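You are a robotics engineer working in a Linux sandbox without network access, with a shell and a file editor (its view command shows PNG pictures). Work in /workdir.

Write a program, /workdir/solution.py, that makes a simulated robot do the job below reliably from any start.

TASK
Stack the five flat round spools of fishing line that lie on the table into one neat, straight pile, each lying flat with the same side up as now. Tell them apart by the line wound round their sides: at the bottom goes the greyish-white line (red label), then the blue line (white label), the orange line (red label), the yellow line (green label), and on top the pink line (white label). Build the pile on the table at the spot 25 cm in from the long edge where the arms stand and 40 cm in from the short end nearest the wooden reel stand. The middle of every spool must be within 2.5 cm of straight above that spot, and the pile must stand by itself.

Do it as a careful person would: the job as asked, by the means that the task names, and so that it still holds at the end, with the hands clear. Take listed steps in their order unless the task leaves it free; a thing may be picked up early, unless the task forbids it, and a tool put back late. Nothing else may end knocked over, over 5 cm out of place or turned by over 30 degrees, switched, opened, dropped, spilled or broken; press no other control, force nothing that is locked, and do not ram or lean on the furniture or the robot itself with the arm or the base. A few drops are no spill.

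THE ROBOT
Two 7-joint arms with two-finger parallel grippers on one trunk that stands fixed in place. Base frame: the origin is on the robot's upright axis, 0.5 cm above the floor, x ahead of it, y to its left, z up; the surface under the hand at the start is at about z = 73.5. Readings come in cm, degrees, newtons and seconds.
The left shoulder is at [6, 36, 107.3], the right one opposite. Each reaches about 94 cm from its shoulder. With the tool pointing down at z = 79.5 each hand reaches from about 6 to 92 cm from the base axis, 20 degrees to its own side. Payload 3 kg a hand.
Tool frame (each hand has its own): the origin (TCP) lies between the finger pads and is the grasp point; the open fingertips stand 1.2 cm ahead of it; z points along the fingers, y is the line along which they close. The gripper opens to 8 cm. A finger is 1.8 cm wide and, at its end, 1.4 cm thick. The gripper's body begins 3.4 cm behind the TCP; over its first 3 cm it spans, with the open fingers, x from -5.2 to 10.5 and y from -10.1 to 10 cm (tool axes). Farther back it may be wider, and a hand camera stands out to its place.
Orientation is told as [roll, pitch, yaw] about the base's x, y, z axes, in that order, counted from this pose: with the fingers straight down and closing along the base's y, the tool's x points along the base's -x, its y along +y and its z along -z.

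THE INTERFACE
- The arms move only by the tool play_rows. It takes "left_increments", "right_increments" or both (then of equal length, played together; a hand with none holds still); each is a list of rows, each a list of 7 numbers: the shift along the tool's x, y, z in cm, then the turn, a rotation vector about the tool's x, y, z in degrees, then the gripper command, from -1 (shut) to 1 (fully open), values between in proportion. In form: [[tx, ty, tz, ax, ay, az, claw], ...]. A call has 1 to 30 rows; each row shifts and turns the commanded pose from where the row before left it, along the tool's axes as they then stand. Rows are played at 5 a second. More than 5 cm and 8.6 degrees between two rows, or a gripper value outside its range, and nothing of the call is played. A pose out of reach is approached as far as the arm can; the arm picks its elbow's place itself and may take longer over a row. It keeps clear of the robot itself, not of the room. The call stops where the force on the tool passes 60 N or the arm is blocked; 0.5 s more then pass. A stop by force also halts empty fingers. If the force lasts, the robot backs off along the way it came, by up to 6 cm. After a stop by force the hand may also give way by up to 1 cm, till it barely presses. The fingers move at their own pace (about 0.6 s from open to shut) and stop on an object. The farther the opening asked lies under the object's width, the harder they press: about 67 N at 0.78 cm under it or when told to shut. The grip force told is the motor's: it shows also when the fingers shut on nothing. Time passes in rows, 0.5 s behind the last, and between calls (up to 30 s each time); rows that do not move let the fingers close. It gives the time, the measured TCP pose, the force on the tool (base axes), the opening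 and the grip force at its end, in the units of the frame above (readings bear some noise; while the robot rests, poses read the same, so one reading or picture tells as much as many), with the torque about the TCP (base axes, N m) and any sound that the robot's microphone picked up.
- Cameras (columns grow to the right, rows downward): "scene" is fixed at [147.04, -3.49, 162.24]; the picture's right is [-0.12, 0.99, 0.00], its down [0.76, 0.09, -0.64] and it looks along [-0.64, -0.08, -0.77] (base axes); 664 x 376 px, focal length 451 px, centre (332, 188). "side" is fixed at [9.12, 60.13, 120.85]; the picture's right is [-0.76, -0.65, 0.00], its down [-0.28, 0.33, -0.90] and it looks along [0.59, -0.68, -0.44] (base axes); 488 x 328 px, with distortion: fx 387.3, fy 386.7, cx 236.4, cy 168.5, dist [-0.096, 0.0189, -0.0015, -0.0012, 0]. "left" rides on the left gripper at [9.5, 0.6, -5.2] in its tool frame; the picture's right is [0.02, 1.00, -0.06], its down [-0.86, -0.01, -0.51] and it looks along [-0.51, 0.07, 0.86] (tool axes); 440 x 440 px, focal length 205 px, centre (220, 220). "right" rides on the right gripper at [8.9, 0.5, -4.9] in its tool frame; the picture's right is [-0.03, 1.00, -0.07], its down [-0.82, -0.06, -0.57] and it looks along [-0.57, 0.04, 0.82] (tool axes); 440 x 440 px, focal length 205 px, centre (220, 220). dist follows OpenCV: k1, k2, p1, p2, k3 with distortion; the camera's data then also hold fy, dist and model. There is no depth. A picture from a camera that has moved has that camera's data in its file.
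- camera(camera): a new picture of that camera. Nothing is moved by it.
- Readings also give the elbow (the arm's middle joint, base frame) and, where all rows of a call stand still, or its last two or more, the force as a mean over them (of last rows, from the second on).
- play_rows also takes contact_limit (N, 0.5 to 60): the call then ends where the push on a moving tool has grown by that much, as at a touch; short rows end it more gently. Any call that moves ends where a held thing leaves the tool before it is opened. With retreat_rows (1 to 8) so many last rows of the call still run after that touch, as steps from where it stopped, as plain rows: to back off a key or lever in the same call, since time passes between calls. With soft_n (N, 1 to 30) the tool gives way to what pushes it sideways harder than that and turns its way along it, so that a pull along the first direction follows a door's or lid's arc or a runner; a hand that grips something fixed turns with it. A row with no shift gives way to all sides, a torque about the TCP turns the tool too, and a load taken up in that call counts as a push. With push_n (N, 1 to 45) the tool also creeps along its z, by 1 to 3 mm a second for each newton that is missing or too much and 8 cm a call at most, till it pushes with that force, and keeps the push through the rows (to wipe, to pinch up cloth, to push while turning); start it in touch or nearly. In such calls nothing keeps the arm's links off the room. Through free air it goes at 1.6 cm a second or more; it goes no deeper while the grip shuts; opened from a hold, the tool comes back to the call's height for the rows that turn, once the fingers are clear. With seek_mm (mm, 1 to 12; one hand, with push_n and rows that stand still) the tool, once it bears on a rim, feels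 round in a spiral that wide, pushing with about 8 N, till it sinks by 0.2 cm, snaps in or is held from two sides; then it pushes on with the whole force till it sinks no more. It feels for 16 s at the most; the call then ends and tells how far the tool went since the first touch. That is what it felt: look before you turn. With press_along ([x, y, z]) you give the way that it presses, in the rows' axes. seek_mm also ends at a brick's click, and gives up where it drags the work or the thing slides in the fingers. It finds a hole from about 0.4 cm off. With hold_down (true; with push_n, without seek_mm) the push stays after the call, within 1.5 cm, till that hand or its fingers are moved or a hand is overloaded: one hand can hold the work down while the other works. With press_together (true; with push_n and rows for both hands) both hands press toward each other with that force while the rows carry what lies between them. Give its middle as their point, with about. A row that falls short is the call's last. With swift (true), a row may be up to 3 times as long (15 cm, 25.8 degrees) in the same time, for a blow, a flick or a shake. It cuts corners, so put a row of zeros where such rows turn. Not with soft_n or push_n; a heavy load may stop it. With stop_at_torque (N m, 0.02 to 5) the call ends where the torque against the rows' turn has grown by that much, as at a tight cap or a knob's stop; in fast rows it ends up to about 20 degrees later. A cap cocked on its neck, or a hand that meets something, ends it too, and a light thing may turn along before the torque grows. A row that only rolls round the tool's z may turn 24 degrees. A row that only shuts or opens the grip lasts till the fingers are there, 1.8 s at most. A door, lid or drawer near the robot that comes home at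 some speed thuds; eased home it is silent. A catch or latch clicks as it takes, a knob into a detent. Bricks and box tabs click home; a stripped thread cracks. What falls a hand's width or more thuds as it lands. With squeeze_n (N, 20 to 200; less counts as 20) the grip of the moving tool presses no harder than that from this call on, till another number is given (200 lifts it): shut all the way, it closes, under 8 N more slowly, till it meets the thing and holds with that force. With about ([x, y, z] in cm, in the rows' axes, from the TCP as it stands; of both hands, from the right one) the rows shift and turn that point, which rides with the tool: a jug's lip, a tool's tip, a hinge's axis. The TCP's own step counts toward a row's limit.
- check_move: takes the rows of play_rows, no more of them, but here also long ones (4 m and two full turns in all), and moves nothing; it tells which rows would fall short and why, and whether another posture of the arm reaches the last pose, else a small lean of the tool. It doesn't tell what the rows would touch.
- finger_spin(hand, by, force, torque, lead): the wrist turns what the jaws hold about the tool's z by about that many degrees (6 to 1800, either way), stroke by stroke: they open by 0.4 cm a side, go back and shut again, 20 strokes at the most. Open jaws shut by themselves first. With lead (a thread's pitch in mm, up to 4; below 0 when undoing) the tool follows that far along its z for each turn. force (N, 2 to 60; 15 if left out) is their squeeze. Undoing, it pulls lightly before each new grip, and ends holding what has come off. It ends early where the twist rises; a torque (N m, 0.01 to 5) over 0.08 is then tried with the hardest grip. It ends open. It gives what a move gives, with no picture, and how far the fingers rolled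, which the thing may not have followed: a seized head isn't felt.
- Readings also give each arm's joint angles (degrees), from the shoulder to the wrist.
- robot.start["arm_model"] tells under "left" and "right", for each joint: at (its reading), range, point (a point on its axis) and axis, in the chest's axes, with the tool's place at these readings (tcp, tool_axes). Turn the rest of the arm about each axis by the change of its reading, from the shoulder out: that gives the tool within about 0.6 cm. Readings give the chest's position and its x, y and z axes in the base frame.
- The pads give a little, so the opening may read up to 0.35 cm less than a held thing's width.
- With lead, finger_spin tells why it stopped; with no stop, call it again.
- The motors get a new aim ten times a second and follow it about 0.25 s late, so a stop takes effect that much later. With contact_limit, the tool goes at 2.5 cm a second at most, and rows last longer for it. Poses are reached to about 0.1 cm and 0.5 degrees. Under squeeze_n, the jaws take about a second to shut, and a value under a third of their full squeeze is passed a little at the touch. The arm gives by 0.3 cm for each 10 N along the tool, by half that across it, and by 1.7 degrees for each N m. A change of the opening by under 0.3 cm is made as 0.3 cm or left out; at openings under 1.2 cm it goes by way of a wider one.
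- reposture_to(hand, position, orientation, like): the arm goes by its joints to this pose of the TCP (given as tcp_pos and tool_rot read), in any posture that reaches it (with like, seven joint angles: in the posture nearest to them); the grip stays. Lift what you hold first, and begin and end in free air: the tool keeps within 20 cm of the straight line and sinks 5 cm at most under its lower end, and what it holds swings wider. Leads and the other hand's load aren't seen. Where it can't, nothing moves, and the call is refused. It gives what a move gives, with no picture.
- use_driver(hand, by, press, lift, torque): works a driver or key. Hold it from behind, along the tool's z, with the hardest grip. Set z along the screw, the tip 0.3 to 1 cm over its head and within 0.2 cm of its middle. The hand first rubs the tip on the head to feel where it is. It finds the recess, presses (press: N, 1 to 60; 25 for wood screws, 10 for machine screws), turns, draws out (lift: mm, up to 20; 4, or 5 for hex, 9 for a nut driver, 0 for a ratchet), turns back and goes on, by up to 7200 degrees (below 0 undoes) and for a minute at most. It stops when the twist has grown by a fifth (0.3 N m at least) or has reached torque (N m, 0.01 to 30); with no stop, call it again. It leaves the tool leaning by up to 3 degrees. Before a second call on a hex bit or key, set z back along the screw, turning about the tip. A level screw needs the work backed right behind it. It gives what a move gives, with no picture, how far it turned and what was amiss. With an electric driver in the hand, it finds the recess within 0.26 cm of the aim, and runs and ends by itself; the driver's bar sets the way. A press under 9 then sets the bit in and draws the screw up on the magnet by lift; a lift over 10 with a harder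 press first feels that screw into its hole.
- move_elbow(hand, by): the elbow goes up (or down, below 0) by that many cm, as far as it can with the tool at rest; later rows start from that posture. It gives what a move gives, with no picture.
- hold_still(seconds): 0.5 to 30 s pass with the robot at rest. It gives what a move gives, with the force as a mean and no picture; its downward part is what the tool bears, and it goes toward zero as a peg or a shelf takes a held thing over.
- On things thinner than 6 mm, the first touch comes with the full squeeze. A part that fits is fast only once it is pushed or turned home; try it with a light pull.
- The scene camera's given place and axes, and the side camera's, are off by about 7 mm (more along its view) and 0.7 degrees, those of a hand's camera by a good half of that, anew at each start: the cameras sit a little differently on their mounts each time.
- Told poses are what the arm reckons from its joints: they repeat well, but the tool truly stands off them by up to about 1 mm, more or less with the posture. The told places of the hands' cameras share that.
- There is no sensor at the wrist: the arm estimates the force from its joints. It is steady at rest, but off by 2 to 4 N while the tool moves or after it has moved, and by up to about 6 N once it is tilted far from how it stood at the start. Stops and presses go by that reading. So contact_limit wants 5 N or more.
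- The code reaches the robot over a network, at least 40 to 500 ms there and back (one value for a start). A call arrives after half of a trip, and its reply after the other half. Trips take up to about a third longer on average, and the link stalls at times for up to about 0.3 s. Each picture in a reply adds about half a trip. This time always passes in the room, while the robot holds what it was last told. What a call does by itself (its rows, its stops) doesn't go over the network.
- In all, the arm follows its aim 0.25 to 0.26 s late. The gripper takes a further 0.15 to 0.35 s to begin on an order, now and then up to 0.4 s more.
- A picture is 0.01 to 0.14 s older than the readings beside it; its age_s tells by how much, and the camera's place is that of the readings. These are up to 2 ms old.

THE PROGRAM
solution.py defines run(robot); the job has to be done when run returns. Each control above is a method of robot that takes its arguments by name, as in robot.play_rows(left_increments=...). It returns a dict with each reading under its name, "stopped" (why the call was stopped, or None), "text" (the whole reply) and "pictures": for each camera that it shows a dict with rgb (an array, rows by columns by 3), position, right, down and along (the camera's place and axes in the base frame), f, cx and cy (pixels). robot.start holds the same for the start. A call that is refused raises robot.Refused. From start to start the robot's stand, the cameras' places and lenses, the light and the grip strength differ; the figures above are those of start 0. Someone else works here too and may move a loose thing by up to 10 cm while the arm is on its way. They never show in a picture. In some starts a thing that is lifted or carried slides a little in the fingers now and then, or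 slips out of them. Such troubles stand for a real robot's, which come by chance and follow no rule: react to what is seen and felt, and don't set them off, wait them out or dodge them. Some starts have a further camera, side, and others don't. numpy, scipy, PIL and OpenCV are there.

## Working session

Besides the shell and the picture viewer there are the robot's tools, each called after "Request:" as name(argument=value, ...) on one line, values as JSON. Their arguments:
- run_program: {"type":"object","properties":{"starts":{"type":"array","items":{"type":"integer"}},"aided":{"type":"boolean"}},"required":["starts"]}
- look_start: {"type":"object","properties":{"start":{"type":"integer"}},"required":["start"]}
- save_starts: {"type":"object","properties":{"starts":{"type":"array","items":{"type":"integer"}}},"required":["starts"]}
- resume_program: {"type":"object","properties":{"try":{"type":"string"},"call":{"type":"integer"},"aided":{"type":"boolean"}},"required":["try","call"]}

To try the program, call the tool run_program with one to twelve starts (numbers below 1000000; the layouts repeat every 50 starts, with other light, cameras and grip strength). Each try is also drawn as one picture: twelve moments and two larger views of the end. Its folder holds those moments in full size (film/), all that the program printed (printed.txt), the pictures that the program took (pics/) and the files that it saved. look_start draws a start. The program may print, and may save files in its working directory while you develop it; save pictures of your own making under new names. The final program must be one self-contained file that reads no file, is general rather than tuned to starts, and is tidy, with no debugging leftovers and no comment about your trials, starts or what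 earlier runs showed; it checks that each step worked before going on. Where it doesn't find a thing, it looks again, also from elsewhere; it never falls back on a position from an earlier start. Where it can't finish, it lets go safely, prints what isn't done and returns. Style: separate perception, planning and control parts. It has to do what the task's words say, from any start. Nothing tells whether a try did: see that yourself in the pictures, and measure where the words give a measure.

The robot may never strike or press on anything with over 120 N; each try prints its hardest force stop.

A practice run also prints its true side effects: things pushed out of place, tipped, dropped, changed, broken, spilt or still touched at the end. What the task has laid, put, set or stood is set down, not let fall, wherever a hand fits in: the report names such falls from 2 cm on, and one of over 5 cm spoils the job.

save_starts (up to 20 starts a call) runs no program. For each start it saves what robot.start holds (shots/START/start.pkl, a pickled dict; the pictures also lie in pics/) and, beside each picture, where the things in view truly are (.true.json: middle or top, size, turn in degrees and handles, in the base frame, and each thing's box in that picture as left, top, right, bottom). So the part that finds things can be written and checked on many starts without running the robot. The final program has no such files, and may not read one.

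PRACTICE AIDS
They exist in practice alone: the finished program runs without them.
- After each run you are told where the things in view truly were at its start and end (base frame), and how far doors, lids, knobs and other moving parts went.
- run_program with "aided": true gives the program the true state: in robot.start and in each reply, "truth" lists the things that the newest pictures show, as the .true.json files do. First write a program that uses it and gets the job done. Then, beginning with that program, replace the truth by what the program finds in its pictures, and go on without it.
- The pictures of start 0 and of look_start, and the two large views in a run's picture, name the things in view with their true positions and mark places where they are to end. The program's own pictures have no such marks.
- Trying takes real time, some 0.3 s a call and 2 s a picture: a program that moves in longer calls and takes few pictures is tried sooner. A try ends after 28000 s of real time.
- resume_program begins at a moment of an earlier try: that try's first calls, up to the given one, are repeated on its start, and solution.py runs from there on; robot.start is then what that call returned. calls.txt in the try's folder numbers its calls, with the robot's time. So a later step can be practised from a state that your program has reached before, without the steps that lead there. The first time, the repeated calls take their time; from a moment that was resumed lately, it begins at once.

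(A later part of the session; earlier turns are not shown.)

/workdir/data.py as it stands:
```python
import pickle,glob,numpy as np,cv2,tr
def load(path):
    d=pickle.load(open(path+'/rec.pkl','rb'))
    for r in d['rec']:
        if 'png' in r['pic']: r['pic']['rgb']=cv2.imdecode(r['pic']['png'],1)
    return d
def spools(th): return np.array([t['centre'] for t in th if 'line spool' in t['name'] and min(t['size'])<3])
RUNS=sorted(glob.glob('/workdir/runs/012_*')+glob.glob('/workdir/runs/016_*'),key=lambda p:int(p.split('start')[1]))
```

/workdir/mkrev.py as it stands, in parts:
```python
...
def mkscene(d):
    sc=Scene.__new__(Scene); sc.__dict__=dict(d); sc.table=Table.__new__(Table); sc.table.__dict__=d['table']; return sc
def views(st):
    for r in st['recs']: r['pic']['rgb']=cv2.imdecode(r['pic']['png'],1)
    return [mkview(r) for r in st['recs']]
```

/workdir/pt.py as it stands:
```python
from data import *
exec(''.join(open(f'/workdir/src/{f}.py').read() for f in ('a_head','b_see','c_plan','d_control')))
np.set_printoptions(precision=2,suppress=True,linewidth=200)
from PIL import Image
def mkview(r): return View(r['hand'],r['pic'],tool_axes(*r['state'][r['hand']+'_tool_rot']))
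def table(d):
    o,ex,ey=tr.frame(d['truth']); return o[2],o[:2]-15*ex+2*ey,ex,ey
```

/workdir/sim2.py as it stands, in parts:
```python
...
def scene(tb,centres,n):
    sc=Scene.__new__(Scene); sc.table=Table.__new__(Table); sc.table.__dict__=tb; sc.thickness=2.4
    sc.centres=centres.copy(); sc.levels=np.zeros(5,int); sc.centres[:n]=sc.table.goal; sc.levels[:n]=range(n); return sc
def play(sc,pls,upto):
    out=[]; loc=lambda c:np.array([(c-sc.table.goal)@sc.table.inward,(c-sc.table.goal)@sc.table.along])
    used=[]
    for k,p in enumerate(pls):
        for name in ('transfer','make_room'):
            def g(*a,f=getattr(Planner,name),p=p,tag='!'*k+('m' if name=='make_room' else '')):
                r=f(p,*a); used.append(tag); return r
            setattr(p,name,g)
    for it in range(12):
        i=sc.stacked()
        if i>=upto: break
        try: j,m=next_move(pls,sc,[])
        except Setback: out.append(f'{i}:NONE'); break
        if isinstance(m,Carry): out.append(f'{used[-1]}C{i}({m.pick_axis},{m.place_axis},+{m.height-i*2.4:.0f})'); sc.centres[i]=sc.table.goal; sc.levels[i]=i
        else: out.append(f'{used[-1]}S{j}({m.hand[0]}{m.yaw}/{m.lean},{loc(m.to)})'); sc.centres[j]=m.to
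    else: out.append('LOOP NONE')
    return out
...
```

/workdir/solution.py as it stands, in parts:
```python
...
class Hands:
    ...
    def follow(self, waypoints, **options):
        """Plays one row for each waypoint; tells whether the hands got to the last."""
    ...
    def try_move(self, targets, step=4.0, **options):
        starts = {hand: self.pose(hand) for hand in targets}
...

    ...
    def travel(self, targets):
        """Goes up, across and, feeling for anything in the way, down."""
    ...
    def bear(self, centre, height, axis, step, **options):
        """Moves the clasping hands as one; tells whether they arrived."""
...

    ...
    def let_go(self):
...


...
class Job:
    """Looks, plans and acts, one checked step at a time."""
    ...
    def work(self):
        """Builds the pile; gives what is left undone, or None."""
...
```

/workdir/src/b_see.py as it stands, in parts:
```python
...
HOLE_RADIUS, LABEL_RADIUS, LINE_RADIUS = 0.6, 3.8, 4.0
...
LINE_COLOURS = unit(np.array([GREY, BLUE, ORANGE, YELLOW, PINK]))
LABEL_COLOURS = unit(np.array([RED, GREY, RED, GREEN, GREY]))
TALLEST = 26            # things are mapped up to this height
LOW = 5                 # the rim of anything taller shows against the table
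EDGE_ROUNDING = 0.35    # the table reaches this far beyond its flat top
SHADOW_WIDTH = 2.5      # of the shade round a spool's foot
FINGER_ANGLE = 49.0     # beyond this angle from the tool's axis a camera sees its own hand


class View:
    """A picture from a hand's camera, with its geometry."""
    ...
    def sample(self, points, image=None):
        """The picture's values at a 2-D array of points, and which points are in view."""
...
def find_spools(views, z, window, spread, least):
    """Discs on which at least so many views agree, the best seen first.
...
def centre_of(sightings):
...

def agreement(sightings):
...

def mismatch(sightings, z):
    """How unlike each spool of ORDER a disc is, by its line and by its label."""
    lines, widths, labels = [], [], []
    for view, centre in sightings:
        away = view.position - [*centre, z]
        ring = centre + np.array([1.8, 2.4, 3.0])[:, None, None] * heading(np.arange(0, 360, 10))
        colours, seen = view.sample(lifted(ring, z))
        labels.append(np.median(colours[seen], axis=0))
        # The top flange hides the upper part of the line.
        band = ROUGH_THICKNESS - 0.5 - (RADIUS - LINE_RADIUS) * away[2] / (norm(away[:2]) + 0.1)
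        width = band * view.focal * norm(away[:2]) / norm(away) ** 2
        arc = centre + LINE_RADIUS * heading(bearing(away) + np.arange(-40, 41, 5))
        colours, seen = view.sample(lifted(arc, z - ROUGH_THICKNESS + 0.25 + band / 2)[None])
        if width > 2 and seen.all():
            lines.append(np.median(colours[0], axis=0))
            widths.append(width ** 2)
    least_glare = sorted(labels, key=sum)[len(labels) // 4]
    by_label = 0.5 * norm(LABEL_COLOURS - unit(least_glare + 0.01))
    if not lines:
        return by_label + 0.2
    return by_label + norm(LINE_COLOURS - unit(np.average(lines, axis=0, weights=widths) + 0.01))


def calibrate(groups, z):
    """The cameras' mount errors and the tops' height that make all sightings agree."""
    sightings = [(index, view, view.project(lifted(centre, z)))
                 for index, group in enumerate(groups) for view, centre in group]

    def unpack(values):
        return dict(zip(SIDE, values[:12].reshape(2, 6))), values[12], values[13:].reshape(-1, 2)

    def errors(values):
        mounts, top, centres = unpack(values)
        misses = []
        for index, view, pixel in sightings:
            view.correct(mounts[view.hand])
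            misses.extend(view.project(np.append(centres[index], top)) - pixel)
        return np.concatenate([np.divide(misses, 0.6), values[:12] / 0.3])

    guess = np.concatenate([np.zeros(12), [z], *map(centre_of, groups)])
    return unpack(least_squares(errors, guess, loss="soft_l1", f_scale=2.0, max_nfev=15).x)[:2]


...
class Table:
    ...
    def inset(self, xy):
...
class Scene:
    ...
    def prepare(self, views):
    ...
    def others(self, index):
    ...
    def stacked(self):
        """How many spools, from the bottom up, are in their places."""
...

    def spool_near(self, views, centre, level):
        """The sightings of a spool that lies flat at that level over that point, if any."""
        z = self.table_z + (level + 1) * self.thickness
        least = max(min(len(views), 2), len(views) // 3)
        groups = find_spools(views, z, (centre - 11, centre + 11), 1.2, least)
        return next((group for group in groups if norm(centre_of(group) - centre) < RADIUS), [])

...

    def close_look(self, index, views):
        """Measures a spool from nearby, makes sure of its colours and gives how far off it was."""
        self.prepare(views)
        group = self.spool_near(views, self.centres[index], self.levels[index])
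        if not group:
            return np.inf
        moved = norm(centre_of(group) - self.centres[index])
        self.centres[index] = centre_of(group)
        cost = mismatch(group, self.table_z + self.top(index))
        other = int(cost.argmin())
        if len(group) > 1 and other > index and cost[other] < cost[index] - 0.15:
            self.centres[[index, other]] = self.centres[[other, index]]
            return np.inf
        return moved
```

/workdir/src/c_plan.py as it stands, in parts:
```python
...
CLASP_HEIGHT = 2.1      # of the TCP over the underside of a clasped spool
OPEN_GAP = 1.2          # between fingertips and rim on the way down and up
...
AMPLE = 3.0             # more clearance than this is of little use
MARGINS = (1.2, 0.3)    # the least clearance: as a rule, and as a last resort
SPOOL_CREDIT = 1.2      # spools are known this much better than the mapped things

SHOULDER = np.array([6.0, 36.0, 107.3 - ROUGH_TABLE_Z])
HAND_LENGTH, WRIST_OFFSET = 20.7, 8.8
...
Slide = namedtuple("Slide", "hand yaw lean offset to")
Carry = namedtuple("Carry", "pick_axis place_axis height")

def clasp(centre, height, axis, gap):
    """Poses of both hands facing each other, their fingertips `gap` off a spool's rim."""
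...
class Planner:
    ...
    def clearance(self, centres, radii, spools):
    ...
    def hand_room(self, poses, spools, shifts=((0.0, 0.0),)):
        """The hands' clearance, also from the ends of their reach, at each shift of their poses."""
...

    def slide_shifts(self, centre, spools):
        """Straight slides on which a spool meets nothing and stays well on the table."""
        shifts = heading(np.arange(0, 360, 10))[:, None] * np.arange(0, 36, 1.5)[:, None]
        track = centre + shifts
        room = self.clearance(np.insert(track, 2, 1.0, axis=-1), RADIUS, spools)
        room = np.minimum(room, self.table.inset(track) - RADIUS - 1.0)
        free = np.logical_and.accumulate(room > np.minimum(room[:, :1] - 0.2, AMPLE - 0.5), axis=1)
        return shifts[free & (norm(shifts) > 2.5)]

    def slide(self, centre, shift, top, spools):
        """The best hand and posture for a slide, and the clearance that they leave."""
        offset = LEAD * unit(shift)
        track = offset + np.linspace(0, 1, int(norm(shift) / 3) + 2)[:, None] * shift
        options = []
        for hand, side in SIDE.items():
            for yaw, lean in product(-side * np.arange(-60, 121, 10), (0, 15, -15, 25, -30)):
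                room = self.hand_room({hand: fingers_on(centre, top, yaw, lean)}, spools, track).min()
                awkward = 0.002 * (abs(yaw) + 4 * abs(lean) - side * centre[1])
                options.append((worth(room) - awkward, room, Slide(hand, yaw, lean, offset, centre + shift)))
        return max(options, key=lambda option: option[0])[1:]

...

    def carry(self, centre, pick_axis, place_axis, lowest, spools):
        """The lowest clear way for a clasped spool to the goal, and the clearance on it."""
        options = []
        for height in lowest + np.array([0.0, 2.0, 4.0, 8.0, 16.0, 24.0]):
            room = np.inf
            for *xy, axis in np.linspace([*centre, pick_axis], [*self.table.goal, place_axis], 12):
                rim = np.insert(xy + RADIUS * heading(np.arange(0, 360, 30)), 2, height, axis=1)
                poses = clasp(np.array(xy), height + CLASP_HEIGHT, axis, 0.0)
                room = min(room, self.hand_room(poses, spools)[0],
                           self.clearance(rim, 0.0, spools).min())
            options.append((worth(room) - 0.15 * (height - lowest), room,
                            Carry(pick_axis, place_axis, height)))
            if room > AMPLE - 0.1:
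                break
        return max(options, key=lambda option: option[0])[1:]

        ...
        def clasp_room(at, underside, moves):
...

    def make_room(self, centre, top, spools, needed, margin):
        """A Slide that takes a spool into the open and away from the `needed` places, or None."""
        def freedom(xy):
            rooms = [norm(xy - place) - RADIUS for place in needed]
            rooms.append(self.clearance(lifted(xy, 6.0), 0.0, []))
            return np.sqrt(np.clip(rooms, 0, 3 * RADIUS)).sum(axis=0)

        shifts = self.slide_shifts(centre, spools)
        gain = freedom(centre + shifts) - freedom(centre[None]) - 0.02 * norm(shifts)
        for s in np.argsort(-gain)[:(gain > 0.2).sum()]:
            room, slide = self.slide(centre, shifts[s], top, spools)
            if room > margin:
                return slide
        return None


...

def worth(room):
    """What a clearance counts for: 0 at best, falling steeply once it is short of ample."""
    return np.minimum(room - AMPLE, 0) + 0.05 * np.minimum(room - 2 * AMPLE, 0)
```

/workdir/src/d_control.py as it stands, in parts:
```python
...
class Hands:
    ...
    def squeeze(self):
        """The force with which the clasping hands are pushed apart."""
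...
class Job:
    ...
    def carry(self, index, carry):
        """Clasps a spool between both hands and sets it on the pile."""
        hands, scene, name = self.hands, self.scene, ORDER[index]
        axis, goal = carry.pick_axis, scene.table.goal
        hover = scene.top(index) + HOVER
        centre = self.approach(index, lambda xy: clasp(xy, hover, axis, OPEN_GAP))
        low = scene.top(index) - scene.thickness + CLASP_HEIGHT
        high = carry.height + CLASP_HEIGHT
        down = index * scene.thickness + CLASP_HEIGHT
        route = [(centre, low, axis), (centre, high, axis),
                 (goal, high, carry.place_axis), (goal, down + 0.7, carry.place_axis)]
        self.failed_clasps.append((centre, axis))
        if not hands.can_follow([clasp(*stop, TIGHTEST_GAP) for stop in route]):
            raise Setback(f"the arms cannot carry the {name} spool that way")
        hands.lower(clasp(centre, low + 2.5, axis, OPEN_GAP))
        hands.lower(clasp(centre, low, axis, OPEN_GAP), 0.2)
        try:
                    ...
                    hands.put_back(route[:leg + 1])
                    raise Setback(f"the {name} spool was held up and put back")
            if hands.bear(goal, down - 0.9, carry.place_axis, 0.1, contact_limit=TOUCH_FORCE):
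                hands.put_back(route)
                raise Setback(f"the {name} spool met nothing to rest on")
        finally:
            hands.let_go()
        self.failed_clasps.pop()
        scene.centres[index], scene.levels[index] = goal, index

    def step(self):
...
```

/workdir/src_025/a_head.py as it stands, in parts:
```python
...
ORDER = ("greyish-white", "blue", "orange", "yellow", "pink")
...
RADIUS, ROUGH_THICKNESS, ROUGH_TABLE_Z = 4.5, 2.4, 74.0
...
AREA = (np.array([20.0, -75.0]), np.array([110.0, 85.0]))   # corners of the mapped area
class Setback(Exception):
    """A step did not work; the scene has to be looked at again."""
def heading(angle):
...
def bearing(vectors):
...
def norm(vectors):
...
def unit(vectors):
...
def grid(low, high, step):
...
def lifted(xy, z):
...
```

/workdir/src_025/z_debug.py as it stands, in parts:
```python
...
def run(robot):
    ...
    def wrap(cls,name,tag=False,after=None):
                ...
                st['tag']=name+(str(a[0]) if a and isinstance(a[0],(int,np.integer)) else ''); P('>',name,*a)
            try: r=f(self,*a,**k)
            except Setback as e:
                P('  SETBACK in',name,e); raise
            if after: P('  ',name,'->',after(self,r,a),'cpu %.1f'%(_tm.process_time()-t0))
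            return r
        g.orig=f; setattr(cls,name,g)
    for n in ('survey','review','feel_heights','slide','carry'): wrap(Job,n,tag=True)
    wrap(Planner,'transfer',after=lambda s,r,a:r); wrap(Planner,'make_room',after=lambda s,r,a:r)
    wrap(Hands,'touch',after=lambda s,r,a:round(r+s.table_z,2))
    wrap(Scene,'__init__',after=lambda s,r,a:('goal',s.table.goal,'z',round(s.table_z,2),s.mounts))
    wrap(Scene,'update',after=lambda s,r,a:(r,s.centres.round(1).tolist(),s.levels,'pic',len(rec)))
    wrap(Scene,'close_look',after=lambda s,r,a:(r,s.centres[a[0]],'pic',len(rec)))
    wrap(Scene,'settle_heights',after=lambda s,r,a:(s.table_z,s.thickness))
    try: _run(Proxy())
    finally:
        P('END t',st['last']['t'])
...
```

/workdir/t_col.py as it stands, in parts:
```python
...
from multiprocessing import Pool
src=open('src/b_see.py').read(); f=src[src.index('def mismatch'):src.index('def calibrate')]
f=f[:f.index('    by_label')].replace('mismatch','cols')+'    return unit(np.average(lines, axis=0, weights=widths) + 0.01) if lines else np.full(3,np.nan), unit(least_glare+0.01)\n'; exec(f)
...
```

```bash
cd /workdir && python3 - <<'E'
s=open('src/b_see.py').read()
old=s[s.index('def mismatch'):s.index('def calibrate')]
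new='''def line_band(view, centres, z, half_angle):
    """The colours along the near side of a spool's line, for each of its supposed centres.

    Also gives how many pixels wide the line looks; 0 where it cannot be made out.
    """
    away = view.position - [*centres.mean(axis=0), z]
    # The top flange hides the upper part of the line.
    band = ROUGH_THICKNESS - 0.5 - (RADIUS - LINE_RADIUS) * away[2] / (norm(away[:2]) + 0.1)
    width = band * view.focal * norm(away[:2]) / norm(away) ** 2
    arc = LINE_RADIUS * heading(bearing(away) + np.arange(-half_angle, half_angle + 1, 5))
    colours, seen = view.sample(lifted(centres[:, None] + arc, z - ROUGH_THICKNESS + 0.25 + band / 2))
    return colours, width if width > 2 and seen.all() else 0.0


def mismatch(sightings, z):
    """How unlike each spool of ORDER a disc is, by its line and by its label."""
    line, labels = np.zeros(3), []
    for view, centre in sightings:
        ring = centre + np.array([1.8, 2.4, 3.0])[:, None, None] * heading(np.arange(0, 360, 10))
        colours, seen = view.sample(lifted(ring, z))
        labels.append(np.median(colours[seen], axis=0))
        colours, width = line_band(view, centre[None], z, 40)
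        line += width ** 2 * np.median(colours[0], axis=0)
    least_glare = sorted(labels, key=sum)[len(labels) // 4]
    by_label = 0.5 * norm(LABEL_COLOURS - unit(least_glare + 0.01))
    return by_label + (norm(LINE_COLOURS - unit(line)) if line.any() else 0.2)


def covered_centre(views, index, expected, z):
    """Where a spool lies under others: as expected, unless its line clearly shows elsewhere."""
    offsets = grid((-3, -3), (3.1, 3.1), 0.25).reshape(-1, 2)
    bands = [line_band(view, expected + offsets, z, 70) for view in views]
    costs = [np.minimum(norm(unit(colours + 0.01) - LINE_COLOURS[index]), 0.3).mean(axis=1)
             for colours, width in bands if width]
    cost = np.mean(costs or [0], axis=0) + 0.04 * (norm(offsets) > 0.6)
    return expected + offsets[cost.argmin()]


'''
s=s.replace(old,new)
old=s[s.index('    def spool_near'):s.index('    def close_look')]
new='''    def top_z(self, level):
        return self.table_z + (level + 1) * self.thickness

    def spool_near(self, views, centre, level):
        """The sightings of a spool that lies flat at that level over that point, if any."""
        least = max(min(len(views), 2), len(views) // 3)
        groups = find_spools(views, self.top_z(level), (centre - 11, centre + 11), 1.2, least)
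        return next((group for group in groups if norm(centre_of(group) - centre) < RADIUS), [])

    def piled_spools(self, views):
        """What lies on the goal, from the bottom up, if it is more than one spool."""
        tops = [self.spool_near(views, self.table.goal, level)
                for level in range(min(self.levels.max() + 2, len(ORDER)))]
        level = int(np.argmax([agreement(top) for top in tops]))
        if level == 0:
            return []
        top = Find(centre_of(tops[level]), level, mismatch(tops[level], self.top_z(level)) - 9)
        return [Find(top.centre, i, np.full(len(ORDER), -9)) for i in range(level)] + [top]

    def loose_spools(self, views):
        """What may be spools lying on the table itself."""
        finds = []
        for group in find_spools(views, self.top_z(0), AREA, 1.2, 1):
            centre = centre_of(group)
            sure = len(group) > 1 or norm(self.centres - centre).min() < 1.5
            if sure and self.table.inset(centre) > 0:
                finds.append(Find(centre, 0, mismatch(group, self.top_z(0)) - 0.07 * len(group)))
        return finds

    def update(self, views):
        """Works out which spool is where; tells whether all are accounted for."""
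        self.prepare(views)
        goal, pile = self.table.goal, self.piled_spools(views)
        finds = pile + [find for find in self.loose_spools(views)
                        if not pile or norm(find.centre - goal) > 1.8 * RADIUS]
        if len(finds) < len(ORDER):
            return False
        centres, levels, costs = map(np.array, zip(*finds))
        moved = norm(self.centres[:, None] - centres) + 5 * np.abs(self.levels[:, None] - levels)
        chosen = linear_sum_assignment(costs.T + 0.015 * np.minimum(moved, 12))[1]
        self.centres, self.levels = centres[chosen], levels[chosen]
        for index in np.flatnonzero(chosen < len(pile) - 1):
            self.centres[index] = covered_centre(views, index, goal, self.top_z(self.levels[index]))
        return True

'''
s=s.replace(old,new)
s=s.replace("mismatch(group, self.table_z + self.top(index))","mismatch(group, self.top_z(self.levels[index]))")
s=s.replace("sees its own hand\n",'sees its own hand\n\nFind = namedtuple("Find", "centre level cost")      # cost: of taking it for each spool of ORDER\n')
s=s.replace("LOW = 5                 # the rim of anything taller shows against the table","LOW = 5                 # the likely height of a broad thing that hides no table")
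open('src/b_see.py','w').write(s)

s=open('src/c_plan.py').read()
s=s.replace('"pick_axis place_axis height"','"pick_axis place_axis height to level"')
old=s[s.index('    def slide_shifts'):s.index('    def slide(')]
new='''    def clasp_room(self, centre, underside, spools, shifts=((0.0, 0.0),)):
        """The clearance and the awkwardness of a clasp, for each of CLASP_AXES and each shift."""
        rooms = np.array([
            self.hand_room(clasp(centre, underside + CLASP_HEIGHT, axis, OPEN_GAP), spools, shifts)
            for axis in CLASP_AXES])
        places = centre + shifts
        skew = np.abs(CLASP_AXES[:, None] - bearing(places))
        crowding = np.maximum(CROWDED_Y - places[:, 1], 0)
        return np.where(skew < 46, rooms, -np.inf), 0.004 * skew + 0.04 * crowding

    def table_room(self, places, spools):
        """The clearance of a spool lying at these places, also from the table's edges."""
        room = self.clearance(lifted(places, 1.0), RADIUS, spools)
        return np.minimum(room, self.table.inset(places) - RADIUS - 1.0)

    def slide_shifts(self, centre, spools):
        """Straight slides on which a spool meets nothing and stays well on the table."""
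        room = self.table_room(centre + RAYS, spools)
        free = np.logical_and.accumulate(room > np.minimum(room[:, :1] - 0.2, AMPLE - 0.5), axis=1)
        return RAYS[free & (norm(RAYS) > 2.5)]

'''
s=s.replace(old,new)
old=s[s.index('    def carry('):s.index('    def make_room')]
new='''    def way(self, start, end, over, spools):
        """The best height for a clasped spool between two (x, y, axis), above the height `over`.

        Gives its worth, the clearance on the way and the height.
        """
        options = []
        for extra in (0.0, 2.0, 4.0, 8.0, 16.0, 24.0):
            height, room = over + AMPLE - SPOOL_CREDIT + extra, np.inf
            for *xy, axis in np.linspace(start, end, 12):
                rim = lifted(xy + RADIUS * heading(np.arange(0, 360, 30)), height)
                poses = clasp(np.array(xy), height + CLASP_HEIGHT, axis, 0.0)
                room = min(room, self.hand_room(poses, spools)[0],
                           self.clearance(rim, 0.0, spools).min())
            options.append((worth(room) - 0.15 * extra, room, height))
            if room > AMPLE - 0.1:
                break
        return max(options)

    def transfer(self, scene, index, avoid, margin):
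        """How to get a loose spool onto the pile: a Carry, a Slide that leads to one, or None.

        `avoid` lists clasps, as (centre, axis), that have failed.
        """
        centre, goal, spools = scene.centres[index], self.table.goal, scene.others(index)
        pile_top = index * scene.thickness
        shifts = np.vstack([np.zeros(2), self.slide_shifts(centre, spools)])
        pick_room, cost = self.clasp_room(centre, 0, spools, shifts)
        place_room, place_cost = np.squeeze(self.clasp_room(goal, pile_top, spools))
        cost += 0.4 * (norm(shifts) > 0) + 0.01 * norm(shifts)
        for at, axis in avoid:
            cost += (np.abs(CLASP_AXES[:, None] - axis) < 15) & (norm(centre + shifts - at) < 4)
        promise = worth(pick_room) - cost
        best, best_score, slides = None, -np.inf, {0: (np.inf, None)}
        for flat in np.argsort(-promise, axis=None)[:150]:
            a, s = np.unravel_index(flat, promise.shape)
            if promise[a, s] <= best_score + 0.05:
                break
            b = np.argmax(worth(place_room) - place_cost - 0.002 * np.abs(CLASP_AXES - CLASP_AXES[a]))
            pick_axis, place_axis = CLASP_AXES[[a, b]]
            if s not in slides:
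                slides[s] = self.slide(centre, shifts[s], scene.thickness, spools)
            slide_room, slide = slides[s]
            way_worth, way_room, height = self.way(
                [*(centre + shifts[s]), pick_axis], [*goal, place_axis], pile_top, spools)
            score = promise[a, s] + worth(slide_room) + way_worth
            room = min(pick_room[a, s], place_room[b], slide_room, way_room)
            if room > margin and score > best_score:
                best, best_score = slide or Carry(pick_axis, place_axis, height, goal, index), score
        return best

    def take_off(self, scene, index, margin):
        """A Carry that sets the pile's top spool on a free place of the table, or None."""
        centre, spools = scene.centres[index], scene.others(index)
        underside = scene.levels[index] * scene.thickness
        shifts = RAYS[norm(RAYS) > 3 * RADIUS]
        pick_room, pick_cost = np.squeeze(self.clasp_room(centre, underside, spools))
        place_room, cost = self.clasp_room(centre, 0, spools, shifts)
        place_room = np.minimum(place_room, self.table_room(centre + shifts, spools))
        a = np.argmax(worth(pick_room) - pick_cost)
        for flat in np.argsort(cost - worth(place_room), axis=None)[:150]:
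            b, s = np.unravel_index(flat, cost.shape)
            (pick_axis, place_axis), to = CLASP_AXES[[a, b]], centre + shifts[s]
            _, way_room, height = self.way([*centre, pick_axis], [*to, place_axis], underside, spools)
            if min(pick_room[a], place_room[b, s], way_room) > margin:
                return Carry(pick_axis, place_axis, height, to, 0)
        return None

'''
s=s.replace(old,new)
old=s[s.index('    def make_room'):s.index('def worth')]
new='''    def make_room(self, scene, index, needed, margin):
        """A Slide that takes a spool into the open and away from the `needed` places, or None."""
        def freedom(xy):
            rooms = [norm(xy - place) - RADIUS for place in needed]
            rooms.append(self.clearance(lifted(xy, 6.0), 0.0, []))
            return np.sqrt(np.clip(rooms, 0, 3 * RADIUS)).sum(axis=0)

        centre, spools = scene.centres[index], scene.others(index)
        shifts = self.slide_shifts(centre, spools)
        gain = freedom(centre + shifts) - freedom(centre[None]) - 0.02 * norm(shifts)
        for s in np.argsort(-gain)[:(gain > 0.2).sum()]:
            room, slide = self.slide(centre, shifts[s], scene.thickness, spools)
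            if room > margin:
                return slide
        return None


def possible_moves(planners, scene, avoid, margin):
    """Yields (spool, move or None), the most direct and most cautious first.

    What lies wrongly on the pile comes off; then the lowest missing spool goes on,
    if need be after room has been made for it.
    """
    index, goal = scene.stacked(), scene.table.goal
    top = int(scene.levels.argmax())
    if scene.levels[top] >= max(index, 1):
        for planner in planners:
            yield top, planner.take_off(scene, top, margin)
    elif index > 0 or norm(scene.centres[1:] - goal).min() > 2 * RADIUS + 0.5:
        for planner in planners:
            yield index, planner.transfer(scene, index, avoid, margin)
    needed = [goal, scene.centres[index]]
    loose = sorted(scene.loose(), key=lambda i: norm(scene.centres[i] - needed).min())
    for planner, i in product(planners, loose):
        yield i, planner.make_room(scene, i, needed[:1] if i == index else needed, margin)


def next_move(planners, scene, avoid):
    """The spool to move next, and how."""
    for margin in MARGINS:
        for index, move in possible_moves(planners, scene, avoid, margin):
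            if move:
                return index, move
    raise Setback(f"there is no room to get at the {ORDER[scene.stacked()]} spool")


'''
s=s.replace(old,new)
s=s.replace("SHOULDER = np","CLASP_AXES = np.arange(-50, 51, 10)\nRAYS = heading(np.arange(0, 360, 10))[:, None] * np.arange(0, 36, 1.5)[:, None]\n\nCROWDED_Y = -20.0       # farther right, the left arm reaches across the right one\nSHOULDER = np")
open('src/c_plan.py','w').write(s)

s=open('src/b_see.py').read()
s=s.replace('''    def top_z(self''','''    def loose(self):
        """The spools that lie by themselves on the table and are not yet in their place."""
        piled = self.centres[self.levels > 0]
        return [i for i in range(self.stacked(), len(ORDER))
                if (norm(piled - self.centres[i]) > 1.5 * RADIUS).all()]

    def top_z(self''')
open('src/b_see.py','w').write(s)

s=open('src/d_control.py').read()
s=s.replace("Clasps a spool between both hands and sets it on the pile.","Clasps a spool between both hands, carries it over and sets it down.")
s=s.replace("axis, goal = carry.pick_axis, scene.table.goal","axis, goal = carry.pick_axis, carry.to").replace("down = index * scene.thickness","down = carry.level * scene.thickness").replace("= goal, index\n","= goal, carry.level\n")
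open('src/d_control.py','w').write(s)
s=open('src/z_debug.py').read()
s=s.replace("wrap(Planner,'make_room'","wrap(Planner,'take_off',after=lambda s,r,a:r); wrap(Planner,'make_room'")
open('src/z_debug.py','w').write(s)
s=open('sim2.py').read()
s=s.replace("('transfer','make_room')","('transfer','make_room','take_off')").replace("C{i}({m.pick_axis},{m.place_axis},+{m.height-i*2.4:.0f})'); sc.centres[i]=sc.table.goal; sc.levels[i]=i","C{j}({m.pick_axis},{m.place_axis},{loc(m.to) if loc(m.to).any() else str()})'); sc.centres[j]=m.to; sc.levels[j]=m.level")
open('sim2.py','w').write(s)
E
cat > t_upd.py <<'E'
from mkrev import *
D=pickle.load(open('rev.pkl','rb'))
def one(name):
    d=D[name]; sc=mkscene(d['scene']); out=[]
    for st in d['steps']:
        if st['prev'].startswith('carry'):
            i=int(st['prev'][-1])
            if st['levels'][i]==i and norm(st['centres'][i]-sc.table.goal)<2 or name.endswith('129'): sc.centres[i]=sc.table.goal; sc.levels[i]=i
        elif st['prev'].startswith('slide'):
            i=int(st['prev'][-1]); sc.centres[i]=st['centres'][i]
        ok=sc.update(views(st))
        old=int(np.cumprod((st['levels']==np.arange(5))&(norm(st['centres']-sc.table.goal)<.9)).sum())
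        if ok!=st['ok'] or sc.stacked()!=old or (sc.levels!=st['levels']).any() or norm(sc.centres-st['centres']).max()>1.1:
            out.append(f"{name} {st['prev']} {ok} {sc.stacked()}/{old} {sc.levels} {norm(sc.centres-st['centres'])}")
    return out
for o in Pool(2).map(one,list(D)):
    if o: print('\n'.join(o))
E
time python3 t_upd.py
```

```text
020_start53 carry1 True 2/0 [0 1 0 0 0] [0.35 0.05 0.   0.   0.  ]
020_start53 slide2 True 2/0 [0 1 0 0 0] [0.35 0.05 0.   0.   0.  ]
020_start53 carry2 True 3/0 [0 1 2 0 0] [0.35 0.24 0.05 0.   0.  ]
020_start53 carry3 True 4/0 [0 1 2 3 0] [0.35 0.24 0.37 0.05 0.  ]
020_start53 slide4 True 4/0 [0 1 2 3 0] [0.35 0.24 0.35 0.05 0.  ]
020_start53 carry4 True 5/0 [0 1 2 3 4] [0.35 0.24 0.37 0.46 0.05]
020_start59 carry3 True 4/3 [0 1 2 3 0] [0.14 0.11 0.53 0.04 0.  ]
020_start77 slide2 True 2/1 [0 1 0 0 0] [0.21 0.08 0.   0.   0.  ]
020_start77 carry2 True 3/1 [0 1 2 0 0] [0.21 0.64 0.11 0.   0.  ]
020_start77 slide3 True 3/1 [0 1 2 0 0] [0.21 0.4  0.08 0.   0.  ]
020_start77 carry3 True 4/1 [0 1 2 3 0] [0.21 0.4  0.57 0.08 0.  ]
020_start77 review True 4/1 [0 1 2 3 0] [0.21 0.4  0.57 0.08 0.  ]
020_start77 review True 4/1 [0 1 2 3 0] [0.21 0.4  0.28 0.08 0.  ]
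020_start77 slide4 True 4/1 [0 1 2 3 0] [0.21 0.64 0.57 0.11 0.  ]
020_start77 slide4 True 4/1 [0 1 2 3 0] [0.21 0.4  0.57 0.08 0.  ]
020_start77 carry4 True 5/1 [0 1 2 3 4] [0.21 0.64 0.57 0.88 0.04]
021_start126 carry2 True 2/3 [0 1 2 0 0] [0.3  0.24 0.06 0.   0.  ]
021_start66 carry2 True 3/1 [0 1 2 0 0] [0.35 0.39 0.05 0.   0.  ]
021_start66 carry3 True 4/1 [0 1 2 3 0] [0.35 0.39 0.34 0.05 0.  ]
021_start66 slide4 True 4/1 [0 1 2 3 0] [0.35 0.39 0.34 0.05 0.  ]
021_start66 carry4 True 5/1 [0 1 2 3 4] [0.35 0.51 0.34 0.32 0.05]
026_start129 carry3 True 0/3 [0 1 0 2 0] [8.85 0.61 0.74 8.71 0.  ]
026_start129 slide3 True 2/3 [0 1 0 2 0] [ 0.61  0.61 22.14 22.14  0.  ]
026_start129 carry3 True 2/4 [0 1 3 2 0] [0.61 0.61 0.2  0.45 0.  ]
026_start129 slide4 True 2/4 [0 1 3 2 0] [0.61 0.61 0.1  0.35 0.  ]
026_start129 carry4 True 2/5 [0 1 3 2 4] [0.5  0.61 0.2  0.35 0.  ]
real	1m40.781s
user	3m2.806s
sys	0m12.221s
```

```bash
cd /workdir && python3 - <<'E'
s=open('src/b_see.py').read()
old=s[s.index('def mismatch'):s.index('def covered_centre')]
new='''def line_mismatch(sightings, z):
    """How unlike each line of ORDER the line of a spool is."""
    bands = [line_band(view, centre[None], z, 40) for view, centre in sightings]
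    line = sum(width ** 2 * np.median(colours[0], axis=0) for colours, width in bands)
    return norm(LINE_COLOURS - unit(line)) if line.any() else np.full(len(ORDER), 0.2)


def mismatch(sightings, z):
    """How unlike each spool of ORDER a disc is, by its line and by its label."""
    ring = np.array([1.8, 2.4, 3.0])[:, None, None] * heading(np.arange(0, 360, 10))
    samples = [view.sample(lifted(centre + ring, z)) for view, centre in sightings]
    labels = [np.median(colours[seen], axis=0) for colours, seen in samples]
    least_glare = sorted(labels, key=sum)[len(labels) // 4]
    return line_mismatch(sightings, z) + 0.5 * norm(LABEL_COLOURS - unit(least_glare + 0.01))


'''
s=s.replace(old,new)
old=s[s.index("        top = Find(centre_of"):s.index("    def loose_spools")]
new='''        beneath = [(view, self.table.goal) for view in views]
        costs = [line_mismatch(beneath, self.top_z(i)) for i in range(level)]
        costs.append(mismatch(tops[level], self.top_z(level)))
        return [Find(centre_of(tops[level]), i, cost - CERTAIN) for i, cost in enumerate(costs)]

'''
s=s.replace(old,new)
s=s.replace('for each spool of ORDER\n','for each spool of ORDER\nCERTAIN = 9.0           # taken off the cost of what surely is a spool\n',1)
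open('src/b_see.py','w').write(s)
E
cat > t_upd.py <<'E'
from mkrev import *
import pt,itertools,sys
D=pickle.load(open('rev.pkl','rb'))
M=[]
def lsa(C):
    c=sorted(C[range(5),q].sum() for q in itertools.permutations(range(C.shape[1]),5)) if C.shape[1]<9 else [0,9]
    M.append(c[1]-c[0]); return linear_sum_assignment(C)
pt.linear_sum_assignment=lsa
def one(name):
    d=D[name]; sc=mkscene(d['scene']); out=[]; M.clear(); far=0
    sc.table.goal=np.array([float(x) for x in re.search(r"'goal', array\(\[\s*([\d.]+)\s*,\s*(-?[\d.]+)",open(f'runs/{name}/log.txt').read()).groups()])
    for st in d['steps']:
        if st['prev'].startswith('carry'):
            i=int(st['prev'][-1])
            if st['levels'][i]==i and norm(st['centres'][i]-sc.table.goal)<2 or name.endswith('129'): sc.centres[i]=sc.table.goal; sc.levels[i]=i
        elif st['prev'].startswith('slide'):
            i=int(st['prev'][-1]); sc.centres[i]=st['centres'][i]
        ok=sc.update(views(st))
        old=int(np.cumprod((st['levels']==np.arange(5))&(norm(st['centres']-sc.table.goal)<.9)).sum())
        if old>1: far=max(far,norm(sc.centres[:old-1]-sc.table.goal).max())
        if ok!=st['ok'] or sc.stacked()!=old or (sc.levels!=st['levels']).any() or norm(sc.centres-st['centres']).max()>1.1:
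            print(f"{name} {st['prev']} {ok} {sc.stacked()}/{old} {sc.levels} {norm(sc.centres-sc.table.goal)} m{M[-1]:.2f}")
    return '%s m%.2f f%.1f'%(name[9:],min(M),far)
print(' | '.join(Pool(2).map(one,[k for k in D if not sys.argv[1:] or k[9:] in sys.argv[1:]])))
E
time python3 t_upd.py
```

```text
53 m0.69 f0.6 | 59 m0.50 f0.6 | 60 m0.64 f0.4 | 62 m0.55 f0.6 | 76 m0.58 f0.6 | 77 m0.44 f0.6 | 126 m0.59 f0.4 | 127 m0.47 f0.6 | 58 m0.17 f1.0 | 63 m0.57 f0.6 | 66 m0.59 f0.6 | 71 m0.48 f0.5 | 74 m0.66 f0.6 | 96 m0.45 f0.6 | 115 m0.55 f0.6 | 117 m0.59 f0.6 | 118 m0.71 f0.6 | 119 m0.49 f0.6 | 120 m0.63 f0.6 | 122 m0.51 f0.6 | 123 m0.66 f0.6 | 124 m0.43 f0.6 | 125 m0.61 f0.6 | 128 m0.55 f0.6 | 122 m0.51 f0.6 | 129 m0.23 f0.6 | 130 m0.62 f0.6 | 131 m0.54 f0.6 | 132 m0.60 f0.5 | 133 m0.37 f0.6 | 134 m0.48 f0.6 | 135 m0.43 f0.6 | 136 m0.52 f0.6 | 137 m0.43 f0.6
real	1m36.750s
user	2m56.077s
sys	0m11.352s
```

```bash
cd /workdir && python3 -u t_upd.py | grep -v '|'
```

```text
021_start58 carry4 True 2/5 [0 1 2 3 4] [0.56 0.5  1.03 0.5  0.2 ] m0.17
026_start129 carry3 True 2/3 [0 1 0 2 0] [ 0.5   0.5   8.88  0.2  19.05] m0.23
026_start129 slide3 True 2/3 [0 1 0 2 0] [ 0.5   0.5  22.05  0.2  19.05] m0.33
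026_start129 carry3 True 2/4 [0 1 3 2 0] [ 0.5   0.5   0.28  0.35 19.05] m0.33
026_start129 slide4 True 2/4 [0 1 3 2 0] [ 0.5   0.5   0.22  0.35 27.58] m0.36
026_start129 carry4 True 2/5 [0 1 3 2 4] [0.5  0.5  0.   0.35 0.28] m0.31
```

```bash
cd /workdir && python3 - <<'E'
s=open('src/b_see.py').read()
s=s.replace("""        if len(group) > 1 and other > index and cost[other] < cost[index] - 0.15:
""","""        mistaken = len(group) > 1 and cost[other] < cost[index] - 0.15
        if mistaken and {index, other} <= set(self.loose()):
""")
open('src/b_see.py','w').write(s)
E
cat > exp_ej2.py <<'E'

class Done(Exception): pass
_next_move=next_move
def next_move(planners,scene,avoid):
    if scene.stacked()>=4: raise Done()
    return _next_move(planners,scene,avoid)
def run(robot):
    rng=np.random.default_rng(2); job=Job(robot); h=job.hands; f=open('cycles.txt','w')
    def build():
        try: print('gave up',job.work()); return False
        except Done: return True
    def pile():
        P=sorted([[*t['centre'],t['yaw'],t['tilt']] for t in h.state.get('truth') or [] if 'line spool' in t['name'] and min(t['size'])<3 and norm(t['centre'][:2]-g)<5],key=lambda p:p[2])
        return np.array(P)
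    def bad(last):
        now=pile(); return len(now)!=4 or np.abs(now[:3,:3]-last[:3,:3]).max()>0.45 or '60 N' in (h.state['stopped'] or '')
    n=0; events=0
    while n<400 and build():
        g=job.scene.table.goal; down=3*job.scene.thickness+CLASP_HEIGHT; c=job.scene.centres[3]; a=0; h.gap=-0.9
        h.travel(clasp(c,down,0,OPEN_GAP))
        while n<400:
            n+=1; last=pile(); mode='AB'[n%2]; ev=None
            if len(last)!=4: print('pile?',last); return
            turn=np.clip((rng.uniform(-15,15)-(last[3,3]-last[2,3])+180)%360-180,-30,30)
            h.try_move(clasp(c,down,-turn/2,OPEN_GAP))
            h.try_move(clasp(c,down,-turn/2,h.gap),0.3)
            if bad(last): ev='clasp'
            c2=g+rng.uniform(-.15,.15,2)
            if not ev:
                h.follow([clasp(c,down+z,-turn/2,h.gap) for z in (.35,.7)]+[clasp(c+(c2-c)*u,down+.7,turn*(u-.5),h.gap) for u in np.linspace(0,1,10)]+[clasp(c2,down+z,turn/2,h.gap) for z in (.6,.5,.4,.3,.25) if mode=='B'])
                if bad(last): ev='lift'
            c=c2; mid=pile()
            if not ev and mode=='A':
                h.bear(c,down-0.9,turn/2,0.1,contact_limit=6)
                if bad(last): ev='touch'
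            h.let_go()
            if not ev and bad(last): ev='release'
            print(n,mode,ev,mid.tolist(),pile().tolist(),sep=';',file=f,flush=True)
            if ev:
                events+=1; print(n,mode,ev,'rel yaw',mid[-1,3]-last[2,3],len(pile())); break
    print('cycles',n,'events',events)
E
cat src/{a_head,b_see,c_plan,d_control}.py exp_ej2.py src/z_debug.py > solution.py; python3 -m py_compile solution.py; python3 sim2.py 1 2 3 4 18 33
```

```text
1/3 2@[12. 28.] S2(l-40/0,[-10.   7.]) C2(-30,-10,) 2s
2/12 4@[  6. -24.] S4(r0/25,[ -9. -24.]) C4(10,10,) 4s
3/13 4@[  6. -23.] S4(r0/15,[-14.  -9.]) C4(20,-10,) 2s
4/16 3@[-14. -22.] S3(r0/0,[ -8. -20.]) C3(10,0,) 3s
18/126 4@[  4. -10.] mS4(l-30/0,[ -4. -18.]) S4(l30/0,[-15.  -2.]) C4(10,0,) 20s
33/124 4@[  1. -22.] !S4(r30/-15,[-15.  -3.]) S4(r-10/0,[-12.  14.]) C4(-30,-10,) 14s
```

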